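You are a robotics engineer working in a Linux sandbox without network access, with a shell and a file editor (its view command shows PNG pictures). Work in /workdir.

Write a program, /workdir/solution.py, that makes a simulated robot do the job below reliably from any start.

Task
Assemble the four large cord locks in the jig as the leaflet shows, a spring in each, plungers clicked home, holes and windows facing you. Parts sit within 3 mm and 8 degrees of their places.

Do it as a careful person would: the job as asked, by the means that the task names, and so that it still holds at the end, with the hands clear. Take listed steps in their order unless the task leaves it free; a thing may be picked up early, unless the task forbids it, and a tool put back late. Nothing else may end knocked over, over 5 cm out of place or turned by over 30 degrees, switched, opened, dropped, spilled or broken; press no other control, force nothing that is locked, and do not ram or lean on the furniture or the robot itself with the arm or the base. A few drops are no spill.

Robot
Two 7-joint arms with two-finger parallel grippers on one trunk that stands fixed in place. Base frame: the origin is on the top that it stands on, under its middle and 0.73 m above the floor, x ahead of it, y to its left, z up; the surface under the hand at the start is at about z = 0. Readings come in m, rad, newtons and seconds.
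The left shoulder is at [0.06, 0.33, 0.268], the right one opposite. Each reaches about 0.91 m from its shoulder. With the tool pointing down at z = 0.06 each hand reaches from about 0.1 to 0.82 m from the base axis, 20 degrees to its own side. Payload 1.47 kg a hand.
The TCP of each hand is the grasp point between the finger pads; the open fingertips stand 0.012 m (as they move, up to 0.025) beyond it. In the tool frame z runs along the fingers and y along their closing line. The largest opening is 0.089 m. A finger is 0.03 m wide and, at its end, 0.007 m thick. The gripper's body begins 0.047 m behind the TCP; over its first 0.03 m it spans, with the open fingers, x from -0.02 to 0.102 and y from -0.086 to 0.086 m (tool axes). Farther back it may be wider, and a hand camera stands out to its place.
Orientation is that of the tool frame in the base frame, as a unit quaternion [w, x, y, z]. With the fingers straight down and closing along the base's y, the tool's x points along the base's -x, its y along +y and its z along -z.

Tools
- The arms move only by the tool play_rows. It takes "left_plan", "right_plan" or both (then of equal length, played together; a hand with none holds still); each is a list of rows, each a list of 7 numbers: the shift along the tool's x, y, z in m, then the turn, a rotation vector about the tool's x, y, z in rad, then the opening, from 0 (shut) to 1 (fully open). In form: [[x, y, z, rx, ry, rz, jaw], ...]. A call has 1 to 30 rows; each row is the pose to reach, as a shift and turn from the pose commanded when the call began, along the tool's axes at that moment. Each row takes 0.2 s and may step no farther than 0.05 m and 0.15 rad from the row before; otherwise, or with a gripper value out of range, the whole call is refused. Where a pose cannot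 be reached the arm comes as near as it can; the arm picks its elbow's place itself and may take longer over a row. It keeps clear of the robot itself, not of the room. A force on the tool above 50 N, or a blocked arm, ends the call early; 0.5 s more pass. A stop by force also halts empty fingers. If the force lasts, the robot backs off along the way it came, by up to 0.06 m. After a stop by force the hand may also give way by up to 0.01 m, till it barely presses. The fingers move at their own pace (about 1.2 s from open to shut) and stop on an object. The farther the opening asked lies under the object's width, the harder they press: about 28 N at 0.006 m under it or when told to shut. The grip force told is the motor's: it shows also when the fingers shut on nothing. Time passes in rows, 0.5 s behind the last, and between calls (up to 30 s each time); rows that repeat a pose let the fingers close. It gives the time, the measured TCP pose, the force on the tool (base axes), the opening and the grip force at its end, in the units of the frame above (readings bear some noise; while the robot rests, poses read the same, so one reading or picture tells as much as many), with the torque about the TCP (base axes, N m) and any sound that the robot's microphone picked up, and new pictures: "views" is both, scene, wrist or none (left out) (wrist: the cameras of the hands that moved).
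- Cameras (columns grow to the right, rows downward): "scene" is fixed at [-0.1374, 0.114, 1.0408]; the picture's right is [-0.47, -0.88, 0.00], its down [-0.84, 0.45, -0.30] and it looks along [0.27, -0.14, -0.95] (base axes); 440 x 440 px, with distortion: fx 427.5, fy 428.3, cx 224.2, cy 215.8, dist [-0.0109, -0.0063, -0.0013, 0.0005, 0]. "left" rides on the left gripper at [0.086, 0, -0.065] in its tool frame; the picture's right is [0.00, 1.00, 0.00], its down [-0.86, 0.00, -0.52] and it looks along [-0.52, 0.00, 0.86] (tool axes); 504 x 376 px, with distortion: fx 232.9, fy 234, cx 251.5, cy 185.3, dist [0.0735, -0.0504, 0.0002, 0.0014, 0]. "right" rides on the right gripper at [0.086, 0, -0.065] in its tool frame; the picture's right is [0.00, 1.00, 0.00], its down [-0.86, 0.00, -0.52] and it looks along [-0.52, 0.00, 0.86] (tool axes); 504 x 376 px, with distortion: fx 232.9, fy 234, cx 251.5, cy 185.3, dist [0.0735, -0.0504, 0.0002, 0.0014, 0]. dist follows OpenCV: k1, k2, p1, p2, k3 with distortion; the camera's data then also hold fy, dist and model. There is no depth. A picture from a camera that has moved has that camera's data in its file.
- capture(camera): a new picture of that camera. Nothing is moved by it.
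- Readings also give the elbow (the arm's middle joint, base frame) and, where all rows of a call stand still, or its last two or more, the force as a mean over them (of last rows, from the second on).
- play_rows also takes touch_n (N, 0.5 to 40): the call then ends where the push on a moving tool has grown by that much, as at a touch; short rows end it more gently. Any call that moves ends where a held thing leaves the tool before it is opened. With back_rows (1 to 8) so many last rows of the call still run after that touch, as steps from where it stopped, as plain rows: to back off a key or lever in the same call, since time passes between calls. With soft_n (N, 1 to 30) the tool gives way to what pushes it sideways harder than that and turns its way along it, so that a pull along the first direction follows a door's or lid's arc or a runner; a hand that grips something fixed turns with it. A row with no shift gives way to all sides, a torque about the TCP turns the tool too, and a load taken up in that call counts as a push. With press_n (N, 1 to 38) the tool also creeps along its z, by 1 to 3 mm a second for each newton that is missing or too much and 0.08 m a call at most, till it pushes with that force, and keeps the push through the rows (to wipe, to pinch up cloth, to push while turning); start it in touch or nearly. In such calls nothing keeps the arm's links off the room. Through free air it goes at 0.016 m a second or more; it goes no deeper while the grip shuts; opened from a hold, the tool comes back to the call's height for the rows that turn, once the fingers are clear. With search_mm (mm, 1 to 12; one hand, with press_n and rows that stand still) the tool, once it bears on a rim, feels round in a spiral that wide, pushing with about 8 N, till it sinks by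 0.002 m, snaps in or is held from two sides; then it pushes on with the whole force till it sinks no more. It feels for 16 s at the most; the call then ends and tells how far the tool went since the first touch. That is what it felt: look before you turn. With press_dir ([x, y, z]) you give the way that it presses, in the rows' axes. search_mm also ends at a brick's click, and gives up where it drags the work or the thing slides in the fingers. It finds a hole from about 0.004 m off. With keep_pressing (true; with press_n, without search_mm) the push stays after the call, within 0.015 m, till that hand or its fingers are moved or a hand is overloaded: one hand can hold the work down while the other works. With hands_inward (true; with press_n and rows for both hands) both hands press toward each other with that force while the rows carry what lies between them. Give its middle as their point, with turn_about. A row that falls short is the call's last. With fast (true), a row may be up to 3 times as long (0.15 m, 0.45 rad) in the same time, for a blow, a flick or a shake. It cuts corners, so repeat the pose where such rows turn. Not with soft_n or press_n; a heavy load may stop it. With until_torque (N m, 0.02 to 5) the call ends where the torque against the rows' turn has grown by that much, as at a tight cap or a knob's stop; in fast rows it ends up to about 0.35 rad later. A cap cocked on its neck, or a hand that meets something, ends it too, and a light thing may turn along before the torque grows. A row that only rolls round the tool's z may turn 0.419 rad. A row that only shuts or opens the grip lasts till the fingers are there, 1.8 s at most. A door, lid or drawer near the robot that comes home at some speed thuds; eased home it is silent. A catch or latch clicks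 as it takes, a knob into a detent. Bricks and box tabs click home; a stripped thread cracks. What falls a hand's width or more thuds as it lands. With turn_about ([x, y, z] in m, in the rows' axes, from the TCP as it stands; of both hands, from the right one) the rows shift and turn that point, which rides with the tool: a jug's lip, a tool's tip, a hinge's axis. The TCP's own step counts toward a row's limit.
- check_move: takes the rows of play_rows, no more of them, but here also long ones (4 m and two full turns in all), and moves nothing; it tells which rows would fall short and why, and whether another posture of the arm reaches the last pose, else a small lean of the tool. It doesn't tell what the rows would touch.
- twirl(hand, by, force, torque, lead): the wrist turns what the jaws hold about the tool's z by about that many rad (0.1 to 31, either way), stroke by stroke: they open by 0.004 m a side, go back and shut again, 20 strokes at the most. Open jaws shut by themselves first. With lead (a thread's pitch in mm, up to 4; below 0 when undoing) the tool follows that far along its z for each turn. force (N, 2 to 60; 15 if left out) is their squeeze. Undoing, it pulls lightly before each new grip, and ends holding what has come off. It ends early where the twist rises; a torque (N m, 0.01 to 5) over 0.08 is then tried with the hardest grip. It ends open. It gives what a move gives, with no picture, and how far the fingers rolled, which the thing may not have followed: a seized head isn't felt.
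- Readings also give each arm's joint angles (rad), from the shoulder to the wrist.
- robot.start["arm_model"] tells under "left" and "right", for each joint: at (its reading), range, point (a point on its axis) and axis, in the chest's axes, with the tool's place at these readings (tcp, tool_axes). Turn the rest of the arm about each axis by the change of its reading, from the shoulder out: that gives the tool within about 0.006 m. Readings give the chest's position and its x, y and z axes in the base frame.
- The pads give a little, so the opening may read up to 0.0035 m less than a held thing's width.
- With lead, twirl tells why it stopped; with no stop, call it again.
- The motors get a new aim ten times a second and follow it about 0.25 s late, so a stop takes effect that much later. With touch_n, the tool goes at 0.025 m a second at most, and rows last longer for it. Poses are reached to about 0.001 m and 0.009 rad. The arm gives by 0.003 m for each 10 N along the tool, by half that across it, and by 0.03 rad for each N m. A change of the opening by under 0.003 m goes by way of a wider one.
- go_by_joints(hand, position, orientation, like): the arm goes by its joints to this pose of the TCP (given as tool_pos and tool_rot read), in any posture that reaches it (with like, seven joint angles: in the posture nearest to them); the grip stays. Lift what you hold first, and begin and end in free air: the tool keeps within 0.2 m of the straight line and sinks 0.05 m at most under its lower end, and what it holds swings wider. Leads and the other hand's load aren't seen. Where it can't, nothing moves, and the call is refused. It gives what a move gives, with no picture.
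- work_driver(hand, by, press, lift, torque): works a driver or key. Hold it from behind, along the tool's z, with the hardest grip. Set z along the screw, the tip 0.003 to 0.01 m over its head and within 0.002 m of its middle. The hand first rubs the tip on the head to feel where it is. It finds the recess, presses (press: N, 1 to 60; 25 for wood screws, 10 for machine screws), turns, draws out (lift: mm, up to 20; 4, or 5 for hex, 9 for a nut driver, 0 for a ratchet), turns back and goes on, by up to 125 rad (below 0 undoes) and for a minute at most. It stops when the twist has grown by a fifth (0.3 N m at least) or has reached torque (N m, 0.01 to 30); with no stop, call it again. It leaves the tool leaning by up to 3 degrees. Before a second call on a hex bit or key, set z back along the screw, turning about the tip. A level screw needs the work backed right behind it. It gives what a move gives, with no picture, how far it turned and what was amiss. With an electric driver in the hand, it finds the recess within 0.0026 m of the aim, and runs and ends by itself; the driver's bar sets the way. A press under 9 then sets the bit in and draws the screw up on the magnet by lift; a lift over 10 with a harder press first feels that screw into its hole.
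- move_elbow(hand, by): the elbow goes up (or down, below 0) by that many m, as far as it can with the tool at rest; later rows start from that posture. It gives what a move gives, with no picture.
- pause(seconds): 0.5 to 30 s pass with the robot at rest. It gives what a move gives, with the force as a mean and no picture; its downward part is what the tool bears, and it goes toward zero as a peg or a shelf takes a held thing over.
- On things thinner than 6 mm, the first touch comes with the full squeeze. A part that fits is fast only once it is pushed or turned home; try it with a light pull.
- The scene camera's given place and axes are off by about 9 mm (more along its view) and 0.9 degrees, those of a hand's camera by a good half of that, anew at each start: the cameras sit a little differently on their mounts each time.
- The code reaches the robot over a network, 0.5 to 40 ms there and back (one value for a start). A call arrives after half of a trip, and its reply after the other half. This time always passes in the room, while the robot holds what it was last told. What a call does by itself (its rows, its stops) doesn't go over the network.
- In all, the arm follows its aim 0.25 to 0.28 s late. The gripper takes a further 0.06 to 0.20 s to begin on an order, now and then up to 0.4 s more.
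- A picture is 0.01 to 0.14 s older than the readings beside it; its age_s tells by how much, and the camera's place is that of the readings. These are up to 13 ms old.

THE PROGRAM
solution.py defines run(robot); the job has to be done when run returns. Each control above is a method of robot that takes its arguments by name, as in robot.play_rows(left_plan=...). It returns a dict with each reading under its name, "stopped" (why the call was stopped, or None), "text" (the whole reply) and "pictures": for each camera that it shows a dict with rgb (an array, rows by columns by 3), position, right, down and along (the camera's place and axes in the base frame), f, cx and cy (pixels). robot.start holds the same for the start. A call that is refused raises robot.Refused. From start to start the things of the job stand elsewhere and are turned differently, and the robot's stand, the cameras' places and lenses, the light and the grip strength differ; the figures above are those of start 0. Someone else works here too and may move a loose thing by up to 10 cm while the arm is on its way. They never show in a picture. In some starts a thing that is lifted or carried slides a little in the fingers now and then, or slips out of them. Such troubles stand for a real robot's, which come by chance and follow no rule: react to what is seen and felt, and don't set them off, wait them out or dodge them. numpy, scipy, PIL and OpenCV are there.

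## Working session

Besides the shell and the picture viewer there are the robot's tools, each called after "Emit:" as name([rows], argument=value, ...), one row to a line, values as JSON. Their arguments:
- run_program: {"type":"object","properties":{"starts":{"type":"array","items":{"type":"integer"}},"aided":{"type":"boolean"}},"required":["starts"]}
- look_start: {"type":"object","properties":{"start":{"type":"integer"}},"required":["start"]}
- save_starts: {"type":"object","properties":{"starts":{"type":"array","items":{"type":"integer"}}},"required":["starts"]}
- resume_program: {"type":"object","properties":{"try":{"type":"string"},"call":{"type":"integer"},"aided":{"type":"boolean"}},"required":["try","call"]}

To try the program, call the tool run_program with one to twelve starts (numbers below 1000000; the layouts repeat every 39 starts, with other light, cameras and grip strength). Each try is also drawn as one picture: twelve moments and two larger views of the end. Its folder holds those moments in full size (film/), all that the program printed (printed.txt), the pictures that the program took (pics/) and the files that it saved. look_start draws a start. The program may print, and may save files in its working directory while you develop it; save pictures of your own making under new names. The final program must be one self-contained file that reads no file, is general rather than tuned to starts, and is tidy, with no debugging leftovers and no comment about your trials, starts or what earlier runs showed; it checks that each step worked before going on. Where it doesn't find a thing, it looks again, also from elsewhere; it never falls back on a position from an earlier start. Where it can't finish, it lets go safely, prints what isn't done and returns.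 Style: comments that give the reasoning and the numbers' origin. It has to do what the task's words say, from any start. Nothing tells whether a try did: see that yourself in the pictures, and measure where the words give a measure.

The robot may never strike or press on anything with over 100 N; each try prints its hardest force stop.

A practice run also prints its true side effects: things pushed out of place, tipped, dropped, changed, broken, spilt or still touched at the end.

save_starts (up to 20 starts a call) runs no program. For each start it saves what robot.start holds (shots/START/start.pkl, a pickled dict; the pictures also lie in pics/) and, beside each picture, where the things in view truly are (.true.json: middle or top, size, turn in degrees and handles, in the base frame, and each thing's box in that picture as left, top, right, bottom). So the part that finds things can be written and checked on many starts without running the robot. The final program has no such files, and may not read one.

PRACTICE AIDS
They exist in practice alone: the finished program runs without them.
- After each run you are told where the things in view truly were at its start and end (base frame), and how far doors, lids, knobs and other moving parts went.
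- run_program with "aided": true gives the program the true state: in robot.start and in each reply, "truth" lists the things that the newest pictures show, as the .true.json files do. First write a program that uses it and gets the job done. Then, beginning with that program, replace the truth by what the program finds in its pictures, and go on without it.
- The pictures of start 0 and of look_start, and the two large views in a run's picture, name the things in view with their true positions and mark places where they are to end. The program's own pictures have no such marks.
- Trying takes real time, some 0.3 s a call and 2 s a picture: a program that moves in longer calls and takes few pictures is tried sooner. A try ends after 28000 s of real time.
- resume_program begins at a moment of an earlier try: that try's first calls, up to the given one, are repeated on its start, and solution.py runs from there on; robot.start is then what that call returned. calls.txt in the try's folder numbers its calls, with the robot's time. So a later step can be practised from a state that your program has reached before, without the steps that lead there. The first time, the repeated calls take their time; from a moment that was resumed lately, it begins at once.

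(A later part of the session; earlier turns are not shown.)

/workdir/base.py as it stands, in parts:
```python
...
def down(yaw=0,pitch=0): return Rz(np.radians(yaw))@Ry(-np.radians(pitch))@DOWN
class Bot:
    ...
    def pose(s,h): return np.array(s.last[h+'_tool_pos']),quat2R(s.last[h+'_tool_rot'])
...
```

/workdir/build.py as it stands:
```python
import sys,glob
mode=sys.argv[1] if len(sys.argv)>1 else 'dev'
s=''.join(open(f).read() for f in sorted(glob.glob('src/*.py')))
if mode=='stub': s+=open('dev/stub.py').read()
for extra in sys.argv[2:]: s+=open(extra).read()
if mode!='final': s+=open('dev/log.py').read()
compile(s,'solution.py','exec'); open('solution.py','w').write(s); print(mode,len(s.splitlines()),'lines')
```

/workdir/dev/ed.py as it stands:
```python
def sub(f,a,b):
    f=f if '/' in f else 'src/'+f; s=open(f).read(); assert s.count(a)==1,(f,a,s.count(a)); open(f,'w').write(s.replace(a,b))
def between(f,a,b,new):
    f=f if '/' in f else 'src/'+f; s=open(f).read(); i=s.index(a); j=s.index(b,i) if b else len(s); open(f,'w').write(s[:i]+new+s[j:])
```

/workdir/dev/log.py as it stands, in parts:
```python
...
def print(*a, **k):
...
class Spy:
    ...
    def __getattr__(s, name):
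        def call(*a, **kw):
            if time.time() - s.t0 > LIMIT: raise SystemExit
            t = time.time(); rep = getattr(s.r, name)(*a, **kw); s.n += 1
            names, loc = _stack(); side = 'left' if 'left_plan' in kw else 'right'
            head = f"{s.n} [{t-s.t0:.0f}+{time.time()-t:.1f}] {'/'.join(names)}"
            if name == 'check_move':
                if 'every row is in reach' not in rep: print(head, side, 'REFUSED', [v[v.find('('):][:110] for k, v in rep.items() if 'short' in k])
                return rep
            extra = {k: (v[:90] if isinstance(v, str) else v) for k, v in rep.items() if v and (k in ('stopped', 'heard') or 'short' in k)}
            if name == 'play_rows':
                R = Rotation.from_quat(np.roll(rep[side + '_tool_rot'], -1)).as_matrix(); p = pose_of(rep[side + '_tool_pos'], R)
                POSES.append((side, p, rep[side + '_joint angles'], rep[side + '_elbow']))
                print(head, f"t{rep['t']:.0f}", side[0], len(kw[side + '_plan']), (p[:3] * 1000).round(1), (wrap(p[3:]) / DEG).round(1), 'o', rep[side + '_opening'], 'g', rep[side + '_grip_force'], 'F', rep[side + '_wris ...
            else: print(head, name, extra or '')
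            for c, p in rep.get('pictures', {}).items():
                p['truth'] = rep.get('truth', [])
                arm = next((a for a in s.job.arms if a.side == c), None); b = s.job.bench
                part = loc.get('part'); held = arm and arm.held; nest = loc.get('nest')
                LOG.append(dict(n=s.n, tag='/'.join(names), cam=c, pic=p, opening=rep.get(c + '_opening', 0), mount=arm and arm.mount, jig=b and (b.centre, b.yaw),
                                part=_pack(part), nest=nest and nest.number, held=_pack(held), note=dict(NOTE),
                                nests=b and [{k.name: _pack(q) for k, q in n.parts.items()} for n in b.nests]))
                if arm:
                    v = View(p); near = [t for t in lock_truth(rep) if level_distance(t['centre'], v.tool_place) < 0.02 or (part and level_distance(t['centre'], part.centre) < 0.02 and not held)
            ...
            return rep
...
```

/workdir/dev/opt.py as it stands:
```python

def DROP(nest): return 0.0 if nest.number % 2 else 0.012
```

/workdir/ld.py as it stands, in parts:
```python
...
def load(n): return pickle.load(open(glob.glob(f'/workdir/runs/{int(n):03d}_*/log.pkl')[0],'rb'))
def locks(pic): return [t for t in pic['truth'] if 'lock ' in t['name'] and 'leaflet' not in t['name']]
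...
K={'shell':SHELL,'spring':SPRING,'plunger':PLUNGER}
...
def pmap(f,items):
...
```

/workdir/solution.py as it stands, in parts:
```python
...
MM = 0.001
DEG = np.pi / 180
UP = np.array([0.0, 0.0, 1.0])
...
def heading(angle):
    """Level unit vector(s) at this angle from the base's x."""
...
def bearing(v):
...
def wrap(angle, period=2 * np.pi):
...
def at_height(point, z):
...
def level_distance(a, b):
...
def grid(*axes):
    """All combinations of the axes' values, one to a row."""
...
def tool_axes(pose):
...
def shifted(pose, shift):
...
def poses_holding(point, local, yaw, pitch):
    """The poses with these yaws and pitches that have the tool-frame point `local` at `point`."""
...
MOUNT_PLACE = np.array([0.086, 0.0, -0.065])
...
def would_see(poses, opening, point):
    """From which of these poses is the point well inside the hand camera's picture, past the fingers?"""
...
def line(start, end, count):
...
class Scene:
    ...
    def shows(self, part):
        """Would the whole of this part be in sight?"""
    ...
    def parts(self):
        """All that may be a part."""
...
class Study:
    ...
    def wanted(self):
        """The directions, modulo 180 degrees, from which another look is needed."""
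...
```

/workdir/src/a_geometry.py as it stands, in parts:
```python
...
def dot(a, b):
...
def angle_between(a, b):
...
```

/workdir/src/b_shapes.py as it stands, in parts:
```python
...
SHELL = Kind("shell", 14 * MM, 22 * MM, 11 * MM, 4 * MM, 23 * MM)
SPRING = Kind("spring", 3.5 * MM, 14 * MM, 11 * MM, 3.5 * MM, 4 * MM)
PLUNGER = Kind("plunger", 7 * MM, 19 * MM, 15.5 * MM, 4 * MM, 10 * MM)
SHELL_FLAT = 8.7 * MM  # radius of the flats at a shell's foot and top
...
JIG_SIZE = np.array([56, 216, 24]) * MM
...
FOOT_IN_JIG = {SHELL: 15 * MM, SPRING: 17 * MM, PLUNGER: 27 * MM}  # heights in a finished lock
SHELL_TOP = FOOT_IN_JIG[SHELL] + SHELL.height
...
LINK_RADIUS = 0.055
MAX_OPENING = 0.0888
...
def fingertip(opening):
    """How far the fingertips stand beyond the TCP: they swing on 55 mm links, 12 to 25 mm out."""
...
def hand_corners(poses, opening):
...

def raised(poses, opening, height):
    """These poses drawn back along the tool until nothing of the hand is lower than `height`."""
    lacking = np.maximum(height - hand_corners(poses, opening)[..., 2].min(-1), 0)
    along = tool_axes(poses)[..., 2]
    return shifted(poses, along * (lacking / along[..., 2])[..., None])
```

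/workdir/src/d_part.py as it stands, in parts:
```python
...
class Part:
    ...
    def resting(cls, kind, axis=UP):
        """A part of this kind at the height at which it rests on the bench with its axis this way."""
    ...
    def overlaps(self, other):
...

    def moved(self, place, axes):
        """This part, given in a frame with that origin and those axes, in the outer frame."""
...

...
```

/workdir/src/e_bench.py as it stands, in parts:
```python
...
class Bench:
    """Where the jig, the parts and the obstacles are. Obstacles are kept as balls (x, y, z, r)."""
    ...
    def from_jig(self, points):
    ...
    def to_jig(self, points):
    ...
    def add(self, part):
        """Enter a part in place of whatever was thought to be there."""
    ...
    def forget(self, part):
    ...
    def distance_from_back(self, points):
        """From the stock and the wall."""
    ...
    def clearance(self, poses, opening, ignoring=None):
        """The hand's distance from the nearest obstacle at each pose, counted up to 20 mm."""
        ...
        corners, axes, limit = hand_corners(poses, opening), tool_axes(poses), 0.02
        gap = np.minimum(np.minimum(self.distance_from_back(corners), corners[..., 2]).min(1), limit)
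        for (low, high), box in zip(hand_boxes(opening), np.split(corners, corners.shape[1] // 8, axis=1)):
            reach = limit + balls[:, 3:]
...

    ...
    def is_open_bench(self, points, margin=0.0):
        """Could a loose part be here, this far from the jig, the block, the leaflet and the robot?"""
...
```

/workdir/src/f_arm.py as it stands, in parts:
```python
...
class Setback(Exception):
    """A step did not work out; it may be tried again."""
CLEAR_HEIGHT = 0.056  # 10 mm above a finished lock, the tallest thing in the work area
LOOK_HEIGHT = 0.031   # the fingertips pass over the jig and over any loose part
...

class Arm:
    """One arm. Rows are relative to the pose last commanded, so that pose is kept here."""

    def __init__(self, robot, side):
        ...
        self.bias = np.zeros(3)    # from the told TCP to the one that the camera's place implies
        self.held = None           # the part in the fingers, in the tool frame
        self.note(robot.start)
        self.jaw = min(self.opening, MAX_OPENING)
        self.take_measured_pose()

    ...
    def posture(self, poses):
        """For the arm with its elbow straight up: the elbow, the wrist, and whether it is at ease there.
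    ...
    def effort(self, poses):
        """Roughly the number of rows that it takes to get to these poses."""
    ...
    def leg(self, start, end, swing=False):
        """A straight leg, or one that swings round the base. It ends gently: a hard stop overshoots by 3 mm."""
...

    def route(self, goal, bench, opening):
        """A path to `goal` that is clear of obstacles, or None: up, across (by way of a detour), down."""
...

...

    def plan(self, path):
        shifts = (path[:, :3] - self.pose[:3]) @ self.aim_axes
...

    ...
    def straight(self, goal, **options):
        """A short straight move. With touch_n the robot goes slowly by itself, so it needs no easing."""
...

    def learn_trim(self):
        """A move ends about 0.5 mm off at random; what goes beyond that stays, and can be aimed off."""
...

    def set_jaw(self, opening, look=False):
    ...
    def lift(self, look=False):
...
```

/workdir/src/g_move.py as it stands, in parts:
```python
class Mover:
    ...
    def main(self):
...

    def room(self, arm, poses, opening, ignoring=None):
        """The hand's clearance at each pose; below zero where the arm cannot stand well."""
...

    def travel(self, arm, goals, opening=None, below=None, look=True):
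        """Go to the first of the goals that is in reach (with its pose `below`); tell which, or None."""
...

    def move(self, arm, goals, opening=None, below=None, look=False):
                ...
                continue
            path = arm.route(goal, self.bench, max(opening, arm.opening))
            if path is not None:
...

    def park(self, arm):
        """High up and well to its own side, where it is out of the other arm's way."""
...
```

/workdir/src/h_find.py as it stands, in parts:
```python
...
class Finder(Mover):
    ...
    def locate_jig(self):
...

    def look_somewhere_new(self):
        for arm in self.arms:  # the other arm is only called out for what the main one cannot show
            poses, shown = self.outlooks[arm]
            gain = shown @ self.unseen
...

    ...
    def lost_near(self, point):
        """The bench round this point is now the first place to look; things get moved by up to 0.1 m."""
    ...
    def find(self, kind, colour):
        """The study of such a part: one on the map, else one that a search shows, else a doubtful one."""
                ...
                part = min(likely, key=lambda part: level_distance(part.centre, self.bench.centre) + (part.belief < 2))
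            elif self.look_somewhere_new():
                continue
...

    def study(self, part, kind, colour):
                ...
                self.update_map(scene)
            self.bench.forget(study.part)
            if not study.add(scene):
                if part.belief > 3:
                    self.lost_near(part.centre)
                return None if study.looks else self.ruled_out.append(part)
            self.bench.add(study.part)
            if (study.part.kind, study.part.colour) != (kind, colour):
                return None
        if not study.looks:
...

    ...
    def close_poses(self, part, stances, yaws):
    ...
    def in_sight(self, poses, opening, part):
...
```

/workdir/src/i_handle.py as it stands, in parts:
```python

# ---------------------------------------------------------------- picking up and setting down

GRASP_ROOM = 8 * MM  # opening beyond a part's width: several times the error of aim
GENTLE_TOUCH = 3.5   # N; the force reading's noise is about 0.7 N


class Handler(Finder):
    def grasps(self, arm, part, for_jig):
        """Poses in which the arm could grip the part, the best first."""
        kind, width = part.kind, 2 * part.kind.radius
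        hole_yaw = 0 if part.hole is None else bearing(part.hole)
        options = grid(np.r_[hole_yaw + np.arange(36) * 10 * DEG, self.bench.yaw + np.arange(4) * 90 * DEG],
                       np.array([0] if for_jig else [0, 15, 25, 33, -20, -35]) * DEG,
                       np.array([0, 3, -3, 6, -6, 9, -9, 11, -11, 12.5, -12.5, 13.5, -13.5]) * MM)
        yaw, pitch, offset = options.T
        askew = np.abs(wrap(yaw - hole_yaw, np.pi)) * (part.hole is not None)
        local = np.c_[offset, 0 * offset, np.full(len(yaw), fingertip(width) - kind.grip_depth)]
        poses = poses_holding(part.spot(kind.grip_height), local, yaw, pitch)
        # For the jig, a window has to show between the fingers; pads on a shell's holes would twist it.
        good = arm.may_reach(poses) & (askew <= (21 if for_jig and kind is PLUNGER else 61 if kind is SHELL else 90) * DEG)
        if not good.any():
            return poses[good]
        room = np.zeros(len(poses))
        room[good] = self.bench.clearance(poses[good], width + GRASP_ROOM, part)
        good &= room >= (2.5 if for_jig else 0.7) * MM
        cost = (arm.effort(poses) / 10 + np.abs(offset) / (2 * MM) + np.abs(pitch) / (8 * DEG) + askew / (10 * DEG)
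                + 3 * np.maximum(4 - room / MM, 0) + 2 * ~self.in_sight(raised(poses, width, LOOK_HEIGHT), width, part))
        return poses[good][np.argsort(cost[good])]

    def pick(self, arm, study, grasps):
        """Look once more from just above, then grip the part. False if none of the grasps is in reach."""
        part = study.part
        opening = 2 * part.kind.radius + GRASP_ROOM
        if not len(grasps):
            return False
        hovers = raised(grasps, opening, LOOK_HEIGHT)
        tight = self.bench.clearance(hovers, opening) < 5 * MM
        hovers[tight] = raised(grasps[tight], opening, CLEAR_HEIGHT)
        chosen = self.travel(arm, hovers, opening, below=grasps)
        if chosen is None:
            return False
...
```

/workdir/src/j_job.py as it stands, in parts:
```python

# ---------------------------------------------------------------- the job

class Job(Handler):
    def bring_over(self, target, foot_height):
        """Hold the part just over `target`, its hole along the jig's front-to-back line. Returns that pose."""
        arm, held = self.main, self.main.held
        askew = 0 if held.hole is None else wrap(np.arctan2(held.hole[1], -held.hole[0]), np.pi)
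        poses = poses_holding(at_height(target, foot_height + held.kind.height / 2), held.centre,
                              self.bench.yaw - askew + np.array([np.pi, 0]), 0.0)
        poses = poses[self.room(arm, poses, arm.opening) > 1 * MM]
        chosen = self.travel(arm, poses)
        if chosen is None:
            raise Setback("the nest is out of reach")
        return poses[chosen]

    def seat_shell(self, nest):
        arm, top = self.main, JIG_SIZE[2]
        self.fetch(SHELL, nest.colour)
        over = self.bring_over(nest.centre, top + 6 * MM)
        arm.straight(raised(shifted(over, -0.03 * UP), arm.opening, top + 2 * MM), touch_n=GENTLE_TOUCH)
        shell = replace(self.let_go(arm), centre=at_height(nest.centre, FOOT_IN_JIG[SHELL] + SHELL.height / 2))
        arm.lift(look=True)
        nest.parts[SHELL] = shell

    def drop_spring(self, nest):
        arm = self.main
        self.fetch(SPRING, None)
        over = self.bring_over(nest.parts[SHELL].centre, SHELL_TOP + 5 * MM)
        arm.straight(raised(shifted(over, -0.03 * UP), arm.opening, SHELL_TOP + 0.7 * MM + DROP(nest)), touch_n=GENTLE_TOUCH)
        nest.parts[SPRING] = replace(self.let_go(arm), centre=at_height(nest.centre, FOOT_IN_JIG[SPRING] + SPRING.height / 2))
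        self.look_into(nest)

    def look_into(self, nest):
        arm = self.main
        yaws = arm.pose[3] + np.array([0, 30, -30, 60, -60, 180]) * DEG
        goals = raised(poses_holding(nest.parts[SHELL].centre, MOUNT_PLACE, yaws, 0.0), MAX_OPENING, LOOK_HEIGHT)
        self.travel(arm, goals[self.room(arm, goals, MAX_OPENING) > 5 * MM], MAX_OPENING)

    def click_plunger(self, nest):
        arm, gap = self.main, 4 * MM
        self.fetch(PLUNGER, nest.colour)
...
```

```bash
cd /workdir && cat > /tmp/e6.py <<'E'
import sys; sys.path.insert(0,'dev')
from ed import *
between('b_shapes.py','def raised(',None,'''def raised(poses, opening, height):
    """These poses drawn back along the tool (or up, if it lies flat) until nothing of the hand is below `height`."""
    lacking = np.maximum(height - hand_corners(poses, opening)[..., 2].min(-1), 0)
    along = np.where(np.abs(poses[..., 4:]) < 45 * DEG, tool_axes(poses)[..., 2], -UP)
    return shifted(poses, along * (lacking / along[..., 2])[..., None])
''')
sub('e_bench.py','''        gap = np.minimum(np.minimum(self.distance_from_back(corners), corners[..., 2]).min(1), limit)
''','''        gap = np.minimum(self.distance_from_back(corners).min(1), np.where(corners[..., 2].min(1) > 0, limit, -limit))
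''')
sub('b_shapes.py','15.5 * MM, 4 * MM, 10 * MM','16.5 * MM, 4 * MM, 10 * MM')
# the route moves to the Mover, which knows where the arm is at ease
between('f_arm.py','    def route(','    def plan(','')
sub('f_arm.py','''        self.held = None           # the part in the fingers, in the tool frame
''','''        self.held = None           # the part in the fingers, in the tool frame
        self.grip_pitch = 0.0      # the hand's pitch when it took that part
''')
sub('f_arm.py','''    def learn_trim(self):''','''    def feel_for(self, goal):
        """Go down to `goal` or to a touch; tell how far above the goal that ended.

        The force reading has spikes, so an early touch counts only if it is felt twice.
        """
        for _ in range(2):
            if self.straight(goal, touch_n=GENTLE_TOUCH) or self.place[2] < goal[2] + 1.5 * MM:
                break
        return self.place[2] - goal[2]

    def learn_trim(self):''')
sub('f_arm.py','''

class Arm:''','''GENTLE_TOUCH = 3.5                 # N; the force reading's noise is about 0.7 N


class Arm:''')
sub('g_move.py','''    def travel(''','''    def route(self, arm, goal, opening):
        """A path to `goal` that is clear of obstacles, or None: up, across (by way of a detour), down."""
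        start, end = raised(np.array([arm.pose, goal]), opening, arm.clear_height)
        if arm.effort(goal[None])[0] < 1:
            start, end = arm.pose, goal
        margin = min(8 * MM, self.bench.clearance(np.array([start, end]), opening).min() - 1 * MM)

        azimuths = bearing(np.array([start, end])[:, :3] - arm.base)
        options = grid([0.25, 0.32, 0.39, 0.46], np.linspace(azimuths.min() - 0.4, azimuths.max() + 0.4, 7),
                       [max(start[2], end[2]), 0.33], np.linspace(start[3], end[3], 3), [0.0])
        vias = np.c_[(arm.base + options[:, :1] * heading(options[:, 1]))[:, :2], options[:, 2:]]
        vias = vias[np.abs(vias[:, 3] - options[:, 1] - np.pi) < np.pi - 20 * DEG]
        detour = np.linalg.norm(vias[:, :3] - start[:3], axis=1) + np.linalg.norm(vias[:, :3] - end[:3], axis=1)
        for stops in itertools.chain([[start, end]], ([start, via, end] for via in vias[np.argsort(detour)])):
            across = np.concatenate([arm.leg(a, b, swing=True) for a, b in zip(stops, stops[1:])] + [[end]])
            between = np.concatenate([across, (across[1:] + across[:-1]) / 2])
            awkward = ~self.stands_well(arm, across)
            if awkward[np.argmin(awkward):].sum() <= 1 and self.bench.clearance(between, opening).min() >= margin:
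                return np.concatenate([arm.leg(arm.pose, start), across, arm.leg(end, goal)])
        return None

    def travel(''')
between('g_move.py','    def room(','    def route(','''    def stands_well(self, arm, poses):
        """At which of these poses is the arm at ease, and its forearm clear of the stock and the wall?"""
        elbow, wrist, at_ease = arm.posture(poses)
        return at_ease & (self.bench.distance_from_back(np.linspace(elbow, wrist, 4)).min(0) > LINK_RADIUS)

    def room(self, arm, poses, opening, ignoring=None):
        """The hand's clearance at each pose; below zero where the arm cannot stand well."""
        room, possible = np.full(len(poses), -1.0), self.stands_well(arm, poses)
        if possible.any():
            room[possible] = self.bench.clearance(poses[possible], opening, ignoring)
        return room

''')
sub('g_move.py','path = arm.route(goal, self.bench, max(opening, arm.opening))','path = self.route(arm, goal, max(opening, arm.opening))')
sub('h_find.py','''    def look_somewhere_new(self):
        for arm in self.arms:  # the other arm is only called out for what the main one cannot show
''','''    def look_somewhere_new(self, arms):
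        for arm in arms:  # the other arm is only called out for what the main one cannot show
''')
sub('h_find.py','self.look_somewhere_new():','self.look_somewhere_new(self.arms):')
sub('h_find.py','''            self.bench.forget(study.part)
            if not study.add(scene):
                if part.belief > 3:
                    self.lost_near(part.centre)
                return None if study.looks else self.ruled_out.append(part)
            self.bench.add(study.part)
''','''            self.bench.forget(study.part)
            found = study.add(scene)
            if part.belief > 3 and not (found and study.part.overlaps(part)):
                self.lost_near(part.centre)
            if not found:
                return None if study.looks else self.ruled_out.append(part)
            self.bench.add(study.part)
''')
open('src/i_handle.py','w').write('''

# ---------------------------------------------------------------- picking up and setting down

GRASP_ROOM = 8 * MM           # opening beyond a part's width: several times the error of aim
FLATTEST_PITCH = -72 * DEG    # any flatter, and the plug on the hand would meet the bench before a held part does
PAD_OFFSETS = np.array([0, 3, -3, 6, -6, 9, -9, 11, -11, 12.5, -12.5, 13.5, -13.5]) * MM  # the pads end at 15


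@dataclass
class Grasps:
    poses: np.ndarray  # the best first
    width: float       # the most that the part can measure between the fingers


class Handler(Finder):
    def grasp_options(self, part, yaws, pitches, offsets):
        """Poses for all combinations, with the gripped spot that far along the pads; and what each costs."""
        kind = part.kind
        yaw, pitch, offset = grid(yaws, np.array(pitches) * DEG, offsets).T
        spot = part.centre if kind is SHELL or part.lying else at_height(part.centre, part.centre[2] + kind.grip_height - kind.height / 2)
        local = np.c_[offset, 0 * offset, np.full(len(yaw), fingertip(2 * kind.radius) - kind.grip_depth)]
        poses = raised(poses_holding(spot, local, yaw, pitch), 2 * kind.radius, 0.3 * MM)
        return poses, np.abs(offset) / (2 * MM) + np.abs(pitch) / (8 * DEG)

    def ranked(self, arm, part, poses, cost, width, least_room):
        room = self.room(arm, poses, width + GRASP_ROOM, part)
        cost = (cost + arm.effort(poses) / 10 + 3 * np.maximum(4 - room / MM, 0)
                + 2 * ~self.in_sight(raised(poses, width, LOOK_HEIGHT), width, part))
        return Grasps(poses[room >= least_room][np.argsort(cost[room >= least_room])], width)

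    def yaws_round(self, part):
        """All round from the hole's direction, and square to the jig for parts that stand close to it."""
        first = bearing(part.axis if part.hole is None else part.hole)
        return np.r_[first + np.arange(36) * 10 * DEG, self.bench.yaw + np.arange(4) * 90 * DEG]

    def jig_grasps(self, part, nest):
        """Grasps of an upright part with which the main hand can also put it into that nest.

        The hand leans only where the part or the nest is too close to the arm's base for it to stand straight.
        """
        poses, cost = self.grasp_options(part, self.yaws_round(part), [0, 6, 11, 15], PAD_OFFSETS)
        askew = 0 * cost if part.hole is None else wrap(poses[:, 3] - bearing(part.hole), np.pi)
        local = ((part.centre - poses[:, :3])[:, None] @ tool_axes(poses))[:, 0]
        over = at_height(nest.centre, SHELL_TOP + part.kind.height / 2 - (8 * MM if part.kind is SHELL else 0))
        fits = [self.room(self.main, poses_holding(over, local, self.bench.yaw + askew + way, poses[:, 4]), 0.036) > 2 * MM
                for way in (0, np.pi)]
        # Pads on a shell's holes, or on the flats by a plunger's windows, would twist it.
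        good = np.any(fits, axis=0) & (np.abs(askew) < (61 if part.kind is SHELL else 31) * DEG)
        cost += np.abs(askew) / (10 * DEG) + poses[:, 4] / (4 * DEG)
        return self.ranked(self.main, part, poses[good], cost[good], 2 * part.kind.radius, 2.5 * MM)

    def righting_grasps(self, part):
        """Grasps with the part's top towards the camera, so that laying the hand flat stands the part up."""
        kind, yaws = part.kind, self.yaws_round(part)
        if part.tilt < 150 * DEG:
            yaws = bearing(part.axis) + np.array([np.pi, 0] if kind is SPRING else [np.pi])
        if kind is SHELL or not part.lying:
            poses, cost = self.grasp_options(part, yaws, [25, 15, 0], [0.0])
            cost = -cost
        else:  # only its top end is between the pads, at the corner that will be lowest
            poses, cost = self.grasp_options(part, yaws, [0], [-0.015 + OVERLAP[kind.name] - kind.height / 2])
        return self.ranked(self.main, part, poses, cost, 2 * kind.radius, 1.5 * MM)

    def relay_grasps(self, arm, part):
        """Any grasp that will do for moving the part into the open as it is."""
        lying = part.lying and part.kind is not SHELL
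        poses, cost = self.grasp_options(part, self.yaws_round(part), [0, 15, 25, 33, -20, -35], PAD_OFFSETS)
        along = part.axis if lying else part.hole
        askew = 0 * cost if along is None else np.abs(wrap(poses[:, 3] - bearing(along), np.pi))
        # Where leaning has lifted the pads off the part, the grasp is no good.
        good = fingertip(0.02) - dot(part.centre - poses[:, :3], tool_axes(poses)[..., 2]) > (2 * MM if lying or part.kind is SHELL else -1)
        good &= (askew < 61 * DEG) | (part.kind is not SHELL)
        width = np.hypot(2 * part.kind.radius, lying * part.kind.height)
        return self.ranked(arm, part, poses[good], (cost + askew / (10 * DEG))[good], width, 0.7 * MM)

    def pick(self, arm, study, grasps):
        """Look once more from just above, then grip the part. False if none of the grasps is in reach."""
        part, opening = study.part, grasps.width + GRASP_ROOM
        if not len(grasps.poses):
            return False
        hovers = raised(grasps.poses, opening, LOOK_HEIGHT)
        tight = self.bench.clearance(hovers, opening) < 5 * MM
        hovers[tight] = raised(grasps.poses[tight], opening, CLEAR_HEIGHT)
        chosen = self.travel(arm, hovers, opening, below=grasps.poses)
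        if chosen is None:
            return False
        scene = self.scene(arm)
        # This look counts most, since the arm's errors are the same here as at the grip.
        if scene.shows(part) and not (study.add(scene, 4.0) and study.part.agrees_with(part)):
            self.bench.forget(part)
            self.lost_near(part.centre)
            raise Setback(f"the {part} is not where it was")
        self.close_on(arm, study.part, shifted(grasps.poses[chosen], study.part.centre - part.centre), grasps.width)
        self.bench.forget(part)
        return True

    def close_on(self, arm, part, grasp, width):
        if arm.feel_for(grasp) > 2.5 * MM:
            raise Setback(f"the fingers met something beside the {part}")
        arm.set_jaw(part.kind.squeeze_to)
        if not arm.grips or not 2 * part.kind.radius - 3.5 * MM < arm.opening < width + 1.5 * MM:
            arm.set_jaw(width + GRASP_ROOM)
            raise Setback(f"the fingers did not get a proper hold of the {part}")
        arm.held, arm.grip_pitch = part.moved(-arm.place @ arm.axes, arm.axes.T), grasp[4]
        arm.held.centre[1] = 0  # the fingers centre it between them

    def let_go(self, arm):
        """Open a little; the part is then where the hand had it."""
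        part, arm.held = arm.held.moved(arm.place, arm.axes), None
        arm.set_jaw(arm.opening + GRASP_ROOM)
        return part

    def free_spots(self):
        """Places on the bench where the main hand can take a part from any side."""
        bench = self.bench
        spots = bench.from_jig(grid(np.arange(-0.18, 0.11, 0.02), np.arange(-0.32, 0.33, 0.02), [0.0]))
        reach = level_distance(spots, self.main.base)
        free = bench.is_open_bench(spots, 0.04) & (reach > 0.25) & (reach < 0.58) & (level_distance(spots, np.zeros(3)) > 0.18)
        free &= level_distance(spots, self.arms[1].base) > 0.26
        for place in [part.centre for part in bench.parts] + list(self.cells[self.unseen >= 1]):
            free &= level_distance(spots, place) > 0.045
        return spots[free]

    def set_down(self, arm, pitch):
        """Put the held part on a free spot, with the hand at this pitch."""
        held, spots = arm.held, self.free_spots()
        height = Part.resting(held.kind, tool_axes(np.r_[0, 0, 0, 0, pitch]) @ held.axis).centre
        spot, yaw = grid(np.arange(len(spots)), arm.pose[3] + np.arange(24) * 15 * DEG).T
        poses = raised(poses_holding(spots[spot.astype(int)] + height, held.centre, yaw, pitch), arm.opening, 0.5 * MM)
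        plugs = self.bench.to_jig(poses[:, :3] - 0.13 * tool_axes(poses)[..., 2])  # keep it off the buckles beside the work area
        poses = poses[self.stands_well(arm, poses) & (np.abs(plugs[:, 1]) < 0.33)]
        poses = poses[np.argsort(arm.effort(poses) + level_distance(poses, arm.place) / 0.02)][:600]
        poses = poses[self.room(arm, poses, arm.opening + GRASP_ROOM) > 10 * MM]
        chosen = self.travel(arm, raised(poses, arm.opening, arm.clear_height), below=poses, look=False)
        if chosen is None:
            raise Setback("there is no free spot in reach")
        arm.feel_for(poses[chosen])
        self.bench.add(self.let_go(arm))
        arm.lift()

    def fetch(self, kind, nest):
        """End with such a part upright in the main hand. An awkward one is first stood up, or moved into the open."""
        for _ in range(6):
            study = self.find(kind, None if kind is SPRING else nest.colour)
            part = study.part
            if part.upright and not len(study.wanted()) and self.pick(self.main, study, self.jig_grasps(part, nest)):
                return
            while self.look_somewhere_new([self.main]):  # a spot is free only if it has been seen to be
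                pass
            if not part.upright and self.pick(self.main, study, self.righting_grasps(part)):
                self.set_down(self.main, max(self.main.grip_pitch - part.tilt, FLATTEST_PITCH))
                continue
            arm = next((arm for arm in self.arms if self.pick(arm, study, self.relay_grasps(arm, part))), None)
            if arm is None:
                break
            self.set_down(arm, arm.grip_pitch)
        raise Setback(f"the {part} cannot be gripped where it is")


OVERLAP = dict(spring=0.006, plunger=0.007)
''')
sub('d_part.py','''    def moved(self, place, axes):''','''    def agrees_with(self, other):
        return (self.kind is other.kind and level_distance(self.centre, other.centre) < 4 * MM
                and angle_between(self.axis, other.axis * (np.sign(self.axis @ other.axis) if self.kind is SPRING else 1)) < 35 * DEG)

    def moved(self, place, axes):''')
open('src/j_job.py','w').write('''

# ---------------------------------------------------------------- the job

class Job(Handler):
    def bring_over(self, target, foot_height):
        """Hold the part just over `target`, its hole along the jig's front-to-back line. Returns that pose."""
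        arm, held = self.main, self.main.held
        askew = 0 if held.hole is None else wrap(bearing(tool_axes(np.r_[0, 0, 0, 0, arm.grip_pitch]) @ held.hole), np.pi)
        poses = poses_holding(at_height(target, foot_height + held.kind.height / 2), held.centre,
                              self.bench.yaw - askew + np.array([np.pi, 0]), arm.grip_pitch)
        poses = poses[self.room(arm, poses, arm.opening) > 1 * MM]
        chosen = self.travel(arm, poses)
        if chosen is None:
            raise Setback("the nest is out of reach")
        return poses[chosen]

    def seat_shell(self, nest):
        arm, top = self.main, JIG_SIZE[2]
        self.fetch(SHELL, nest)
        over = self.bring_over(nest.centre, top + 6 * MM)
        arm.feel_for(shifted(over, (top + 2 * MM - hand_corners(over, arm.opening)[:, 2].min()) * UP))
        shell = replace(self.let_go(arm), centre=at_height(nest.centre, FOOT_IN_JIG[SHELL] + SHELL.height / 2))
        nest.parts[SHELL] = shell
        self.look_at(nest, shell)

    def look_at(self, nest, part, aside=0):
        arm, opening = self.main, 0.06
        stances, yaws = grid(np.arange(3), self.bench.yaw + (aside + np.array([180, 0, 200, 160, 20, -20])) * DEG).T
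        poses = self.close_poses(part, self.STANCES[stances.astype(int)], yaws)
        good = (self.room(arm, poses, opening) > 6 * MM) & would_see(poses, opening, part.centre)
        self.travel(arm, poses[good], opening)

    def drop_spring(self, nest):
        arm = self.main
        self.fetch(SPRING, nest)
        over = self.bring_over(nest.parts[SHELL].centre, SHELL_TOP + 5 * MM)
        arm.feel_for(shifted(over, (DROP(nest) - 11 * MM) * UP))
        nest.parts[SPRING] = replace(self.let_go(arm), centre=at_height(nest.centre, FOOT_IN_JIG[SPRING] + SPRING.height / 2))
        self.look_into(nest)

    def look_into(self, nest):
        arm = self.main
        yaws, pitches = grid(arm.pose[3] + np.array([0, 30, -30, 60, -60, 180]) * DEG, np.array([0, -15, 15]) * DEG).T
        goals = raised(poses_holding(at_height(nest.centre, 0.115), MOUNT_PLACE, yaws, pitches), MAX_OPENING, LOOK_HEIGHT)
        self.travel(arm, goals[self.room(arm, goals, MAX_OPENING) > 5 * MM], MAX_OPENING)

    def click_plunger(self, nest):
        arm, gap = self.main, 4 * MM
        self.fetch(PLUNGER, nest)
        over = self.bring_over(nest.parts[SHELL].centre, SHELL_TOP + gap)
        travel = gap + SHELL_TOP - FOOT_IN_JIG[PLUNGER]
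        arm.straight(shifted(over, -(gap + 5 * MM) * UP), touch_n=GENTLE_TOUCH)
        arm.straight(shifted(over, -(travel + 4 * MM) * UP), touch_n=9)
        nest.parts[PLUNGER] = self.let_go(arm)
        arm.lift()
        self.look_at(nest, nest.parts[PLUNGER], 25)

    def recover(self):
        """After a setback: account for what the hands held, and get them clear."""
        for arm in self.arms:
            if arm.held and not arm.grips:
                self.lost_near(arm.place)
                arm.held = None
            arm.lift()
            if arm.held:
                self.set_down(arm, arm.grip_pitch)

    def assemble(self):
        self.locate_jig()
        setbacks = 0
        for kind, step in ((SHELL, self.seat_shell), (SPRING, self.drop_spring), (PLUNGER, self.click_plunger)):
            for nest in self.bench.nests:
                while kind not in nest.parts:
                    try:
                        if setbacks:
                            self.recover()
                        step(nest)
                    except Setback as setback:
                        print("setback:", setback)
                        setbacks += 1
                        if setbacks > 5:
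                            return
        self.park(self.main)


def run(robot):
    Job(robot).assemble()
''')
sub('dev/log.py',"            else: print(head, name, extra or '')","""                if not rep['stopped'] and s.job and 'touch_n' not in kw and ('short' in rep['text'] or 'could not' in rep['text']): print('     TEXT', rep['text'][:300].replace('\\n', ' '))
            else: print(head, name, extra or '', [rep.get(k + '_elbow') for k in ('left', 'right')], rep.get('text', '')[:100].replace('\\n', ' '))""")
E
python /tmp/e6.py; python build.py dev dev/opt.py; python -m pyflakes solution.py 2>/dev/null | head; cat > f1.py <<'E'
# offline feasibility: for each layout and part, what kind of grasp is there?
from ld import *
import json
J=pickle.load(open('jigs.pkl','rb'))
def layout(s):
    T={}
    for f in glob.glob(f'shots/{s}/pics/*.true.json'):
        d=json.load(open(f)); d=d if isinstance(d,list) else d.get('things',d)
        for t in d: T[(t['name'],tuple(t['centre']))]=t
    return list(T.values())
class R: pass
def job_for(s):
    r=R(); r.start=pickle.load(open(f'shots/{s}/start.pkl','rb')); j=Job(r); T=layout(s); c,y=J[s][:2]
    y=round(y/(45*DEG))*45*DEG
    for t in T:
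        if t['name']=='spring block': c=at_height(t['centre'],0)-0.095*heading(y)
    j.bench=Bench(c,y); j.arms.sort(key=lambda a:level_distance(a.base,c)); j.cells=np.zeros((0,3)); j.unseen=np.zeros(0)
    for t in locks({'truth':T}):
        k=K[t['name'].split()[-1]]; j.bench.add(Part(k,None,np.array(t['centre']),hole=None if k is SPRING else heading((t['yaw']+90)*DEG),belief=50))
    return j
def work(s):
    j=job_for(s); o=[]; t=time.time()
    nest=min(j.bench.nests,key=lambda n:level_distance(n.centre,j.main.base))
    for p in list(j.bench.parts):
        g=j.jig_grasps(p,nest).poses
        if len(g): o.append(f"{g[0,4]/DEG:.0f}"); continue
        o.append(p.kind.name[:2]+('R' if len(j.relay_grasps(j.main,p).poses) else 'O' if len(j.relay_grasps(j.arms[1],p).poses) else 'XXX'))
    sp=j.free_spots(); a=j.main
    spot,yaw=grid(np.arange(len(sp)),np.arange(24)*15*DEG).T; P=poses_holding(sp[spot.astype(int)]+0.008*UP,np.array([-.016,0,.022]),yaw,FLATTEST_PITCH); P=raised(P,.007,.0005)
    P=P[j.stands_well(a,P)&(np.abs(j.bench.to_jig(P[:,:3]-0.13*tool_axes(P)[...,2])[:,1])<.33)]; n=(j.room(a,P[:600],.015)>.01).sum()
    return f"{s}: {' '.join(o)} spots {len(sp)} flat {n}/{len(P)} {time.time()-t:.0f}s"
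if __name__=='__main__': print('\n'.join(pmap(work,range(39))))
E
python f1.py
```

```text
dev 1743 lines
0: 0 0 15 6 0 0 0 plR 11 spots 66 flat 26/242 7s
1: 0 0 shR 0 15 0 15 0 0 0 0 spots 118 flat 92/547 7s
2: 0 0 shR 0 0 15 0 0 0 0 0 spots 120 flat 176/547 6s
3: 0 0 0 0 0 0 0 0 spots 175 flat 246/603 5s
4: 0 0 0 0 0 0 0 0 plR spots 169 flat 166/530 6s
5: 0 0 0 6 0 0 plR 0 0 0 spots 52 flat 12/204 7s
6: 0 11 0 6 0 plR 0 0 spots 119 flat 39/483 6s
7: 0 0 0 spR 11 0 0 0 15 spots 171 flat 32/373 7s
8: 0 11 0 0 0 15 0 0 6 0 0 spots 40 flat 16/173 7s
9: 0 0 0 0 0 0 0 15 0 0 spots 124 flat 201/547 5s
10: 15 0 0 0 0 0 0 0 plR 0 spots 52 flat 7/93 7s
11: 0 0 6 spR shR 0 0 0 0 0 0 spots 79 flat 29/277 6s
12: 0 shR 0 11 0 0 plR 0 0 plR spots 78 flat 79/308 9s
13: 11 11 11 15 15 15 15 11 spots 126 flat 185/400 1s
14: 0 0 0 0 6 0 0 0 11 0 6 spots 149 flat 155/499 6s
15: 15 6 15 shR spXXX 6 6 6 6 6 15 spots 154 flat 101/224 4s
16: 0 11 0 0 0 0 0 0 0 0 0 spots 52 flat 13/228 6s
17: 15 0 15 6 11 0 0 0 0 0 0 spots 54 flat 19/168 5s
18: 0 6 0 shXXX 0 0 0 0 0 0 spots 46 flat 10/166 6s
19: 15 0 11 0 0 0 0 0 0 0 spots 55 flat 11/220 5s
20: 0 0 0 0 0 0 0 0 0 15 0 spots 92 flat 83/508 6s
21: 0 0 6 6 6 6 6 15 6 15 6 spots 130 flat 11/145 4s
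22: 0 6 0 0 0 0 0 0 0 spots 136 flat 215/851 6s
23: shXXX 0 6 6 0 11 0 15 0 0 spots 184 flat 106/432 6s
24: 6 0 0 0 0 0 0 plR plO spots 173 flat 65/349 7s
25: 11 0 0 0 0 plR 0 0 0 spots 157 flat 53/456 5s
26: 0 15 0 0 0 0 plR 0 0 0 spots 160 flat 314/697 5s
27: 0 0 0 11 0 0 0 0 spots 107 flat 63/378 4s
28: 0 0 11 0 0 0 0 spots 123 flat 65/615 4s
29: 6 0 0 0 0 0 0 0 0 0 spots 102 flat 51/571 5s
30: 11 0 0 0 0 0 0 0 6 spots 136 flat 81/556 5s
31: 0 0 0 0 0 15 0 0 spots 45 flat 20/174 4s
32: 6 6 0 0 0 0 0 0 0 0 0 0 spots 163 flat 147/408 6s
33: 0 spR 0 0 0 0 6 plXXX 6 15 0 spots 200 flat 119/510 8s
34: 6 0 0 0 0 0 0 plR 0 0 0 spots 56 flat 20/239 7s
35: 0 15 6 6 0 6 15 0 spots 169 flat 241/423 3s
36: 0 0 6 0 0 0 plR 0 0 plR spots 141 flat 167/643 8s
37: 0 6 0 spR 0 0 0 0 0 0 0 spots 45 flat 14/190 7s
38: 0 0 0 0 0 0 plR 15 11 spots 92 flat 81/431 5s
```

```bash
cd /workdir && python - <<'E'
from f1 import *
for s in (15,18,23,33):
    j=job_for(s); print(s,j.bench.centre,any(t['name']=='spring block' for t in layout(s)))
    for p in j.bench.parts:
        if not len(j.relay_grasps(j.main,p).poses):
            P,_=j.grasp_options(p,j.yaws_round(p),[0,15,25,33,-20,-35],PAD_OFFSETS)
            print('  ',p,p.centre,j.bench.to_jig(p.centre),[round(level_distance(p.centre,a.base),3) for a in j.arms],[(j.stands_well(a,P).sum(),j.room(a,P,2*p.kind.radius+.008,p).max().round(4)) for a in j.arms])
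E
```

```text
15 [0.2605 0.384  0.    ] False
   steel spring [0.227 0.405 0.007] [-0.0335  0.021   0.007 ] [np.float64(0.183), np.float64(0.754)] [(np.int64(1068), np.float64(0.0)), (np.int64(645), np.float64(0.0))]
18 [0.265 0.07  0.   ] True
   steel shell [0.309 0.03  0.011] [ 0.044 -0.04   0.011] [np.float64(0.39), np.float64(0.438)] [(np.int64(2275), np.float64(0.0095)), (np.int64(2315), np.float64(0.0095))]
23 [0.31  0.369 0.   ] False
   steel shell [0.273 0.455 0.011] [-0.037  0.086  0.011] [np.float64(0.247), np.float64(0.813)] [(np.int64(2148), np.float64(0.0065)), (np.int64(169), np.float64(0.0))]
33 [0.3385 0.3725 0.    ] False
   steel plunger [0.355 0.291 0.01 ] [ 0.0165 -0.0815  0.01  ] [np.float64(0.298), np.float64(0.688)] [(np.int64(2171), np.float64(0.0)), (np.int64(1619), np.float64(0.0))]
```

```bash
cd /workdir && python - <<'E'
import sys; sys.path.insert(0,'dev')
from ed import *
sub('i_handle.py','''        good &= (askew < 61 * DEG) | (part.kind is not SHELL)
''','')
E
python build.py dev dev/opt.py
```

```text
dev 1742 lines
```

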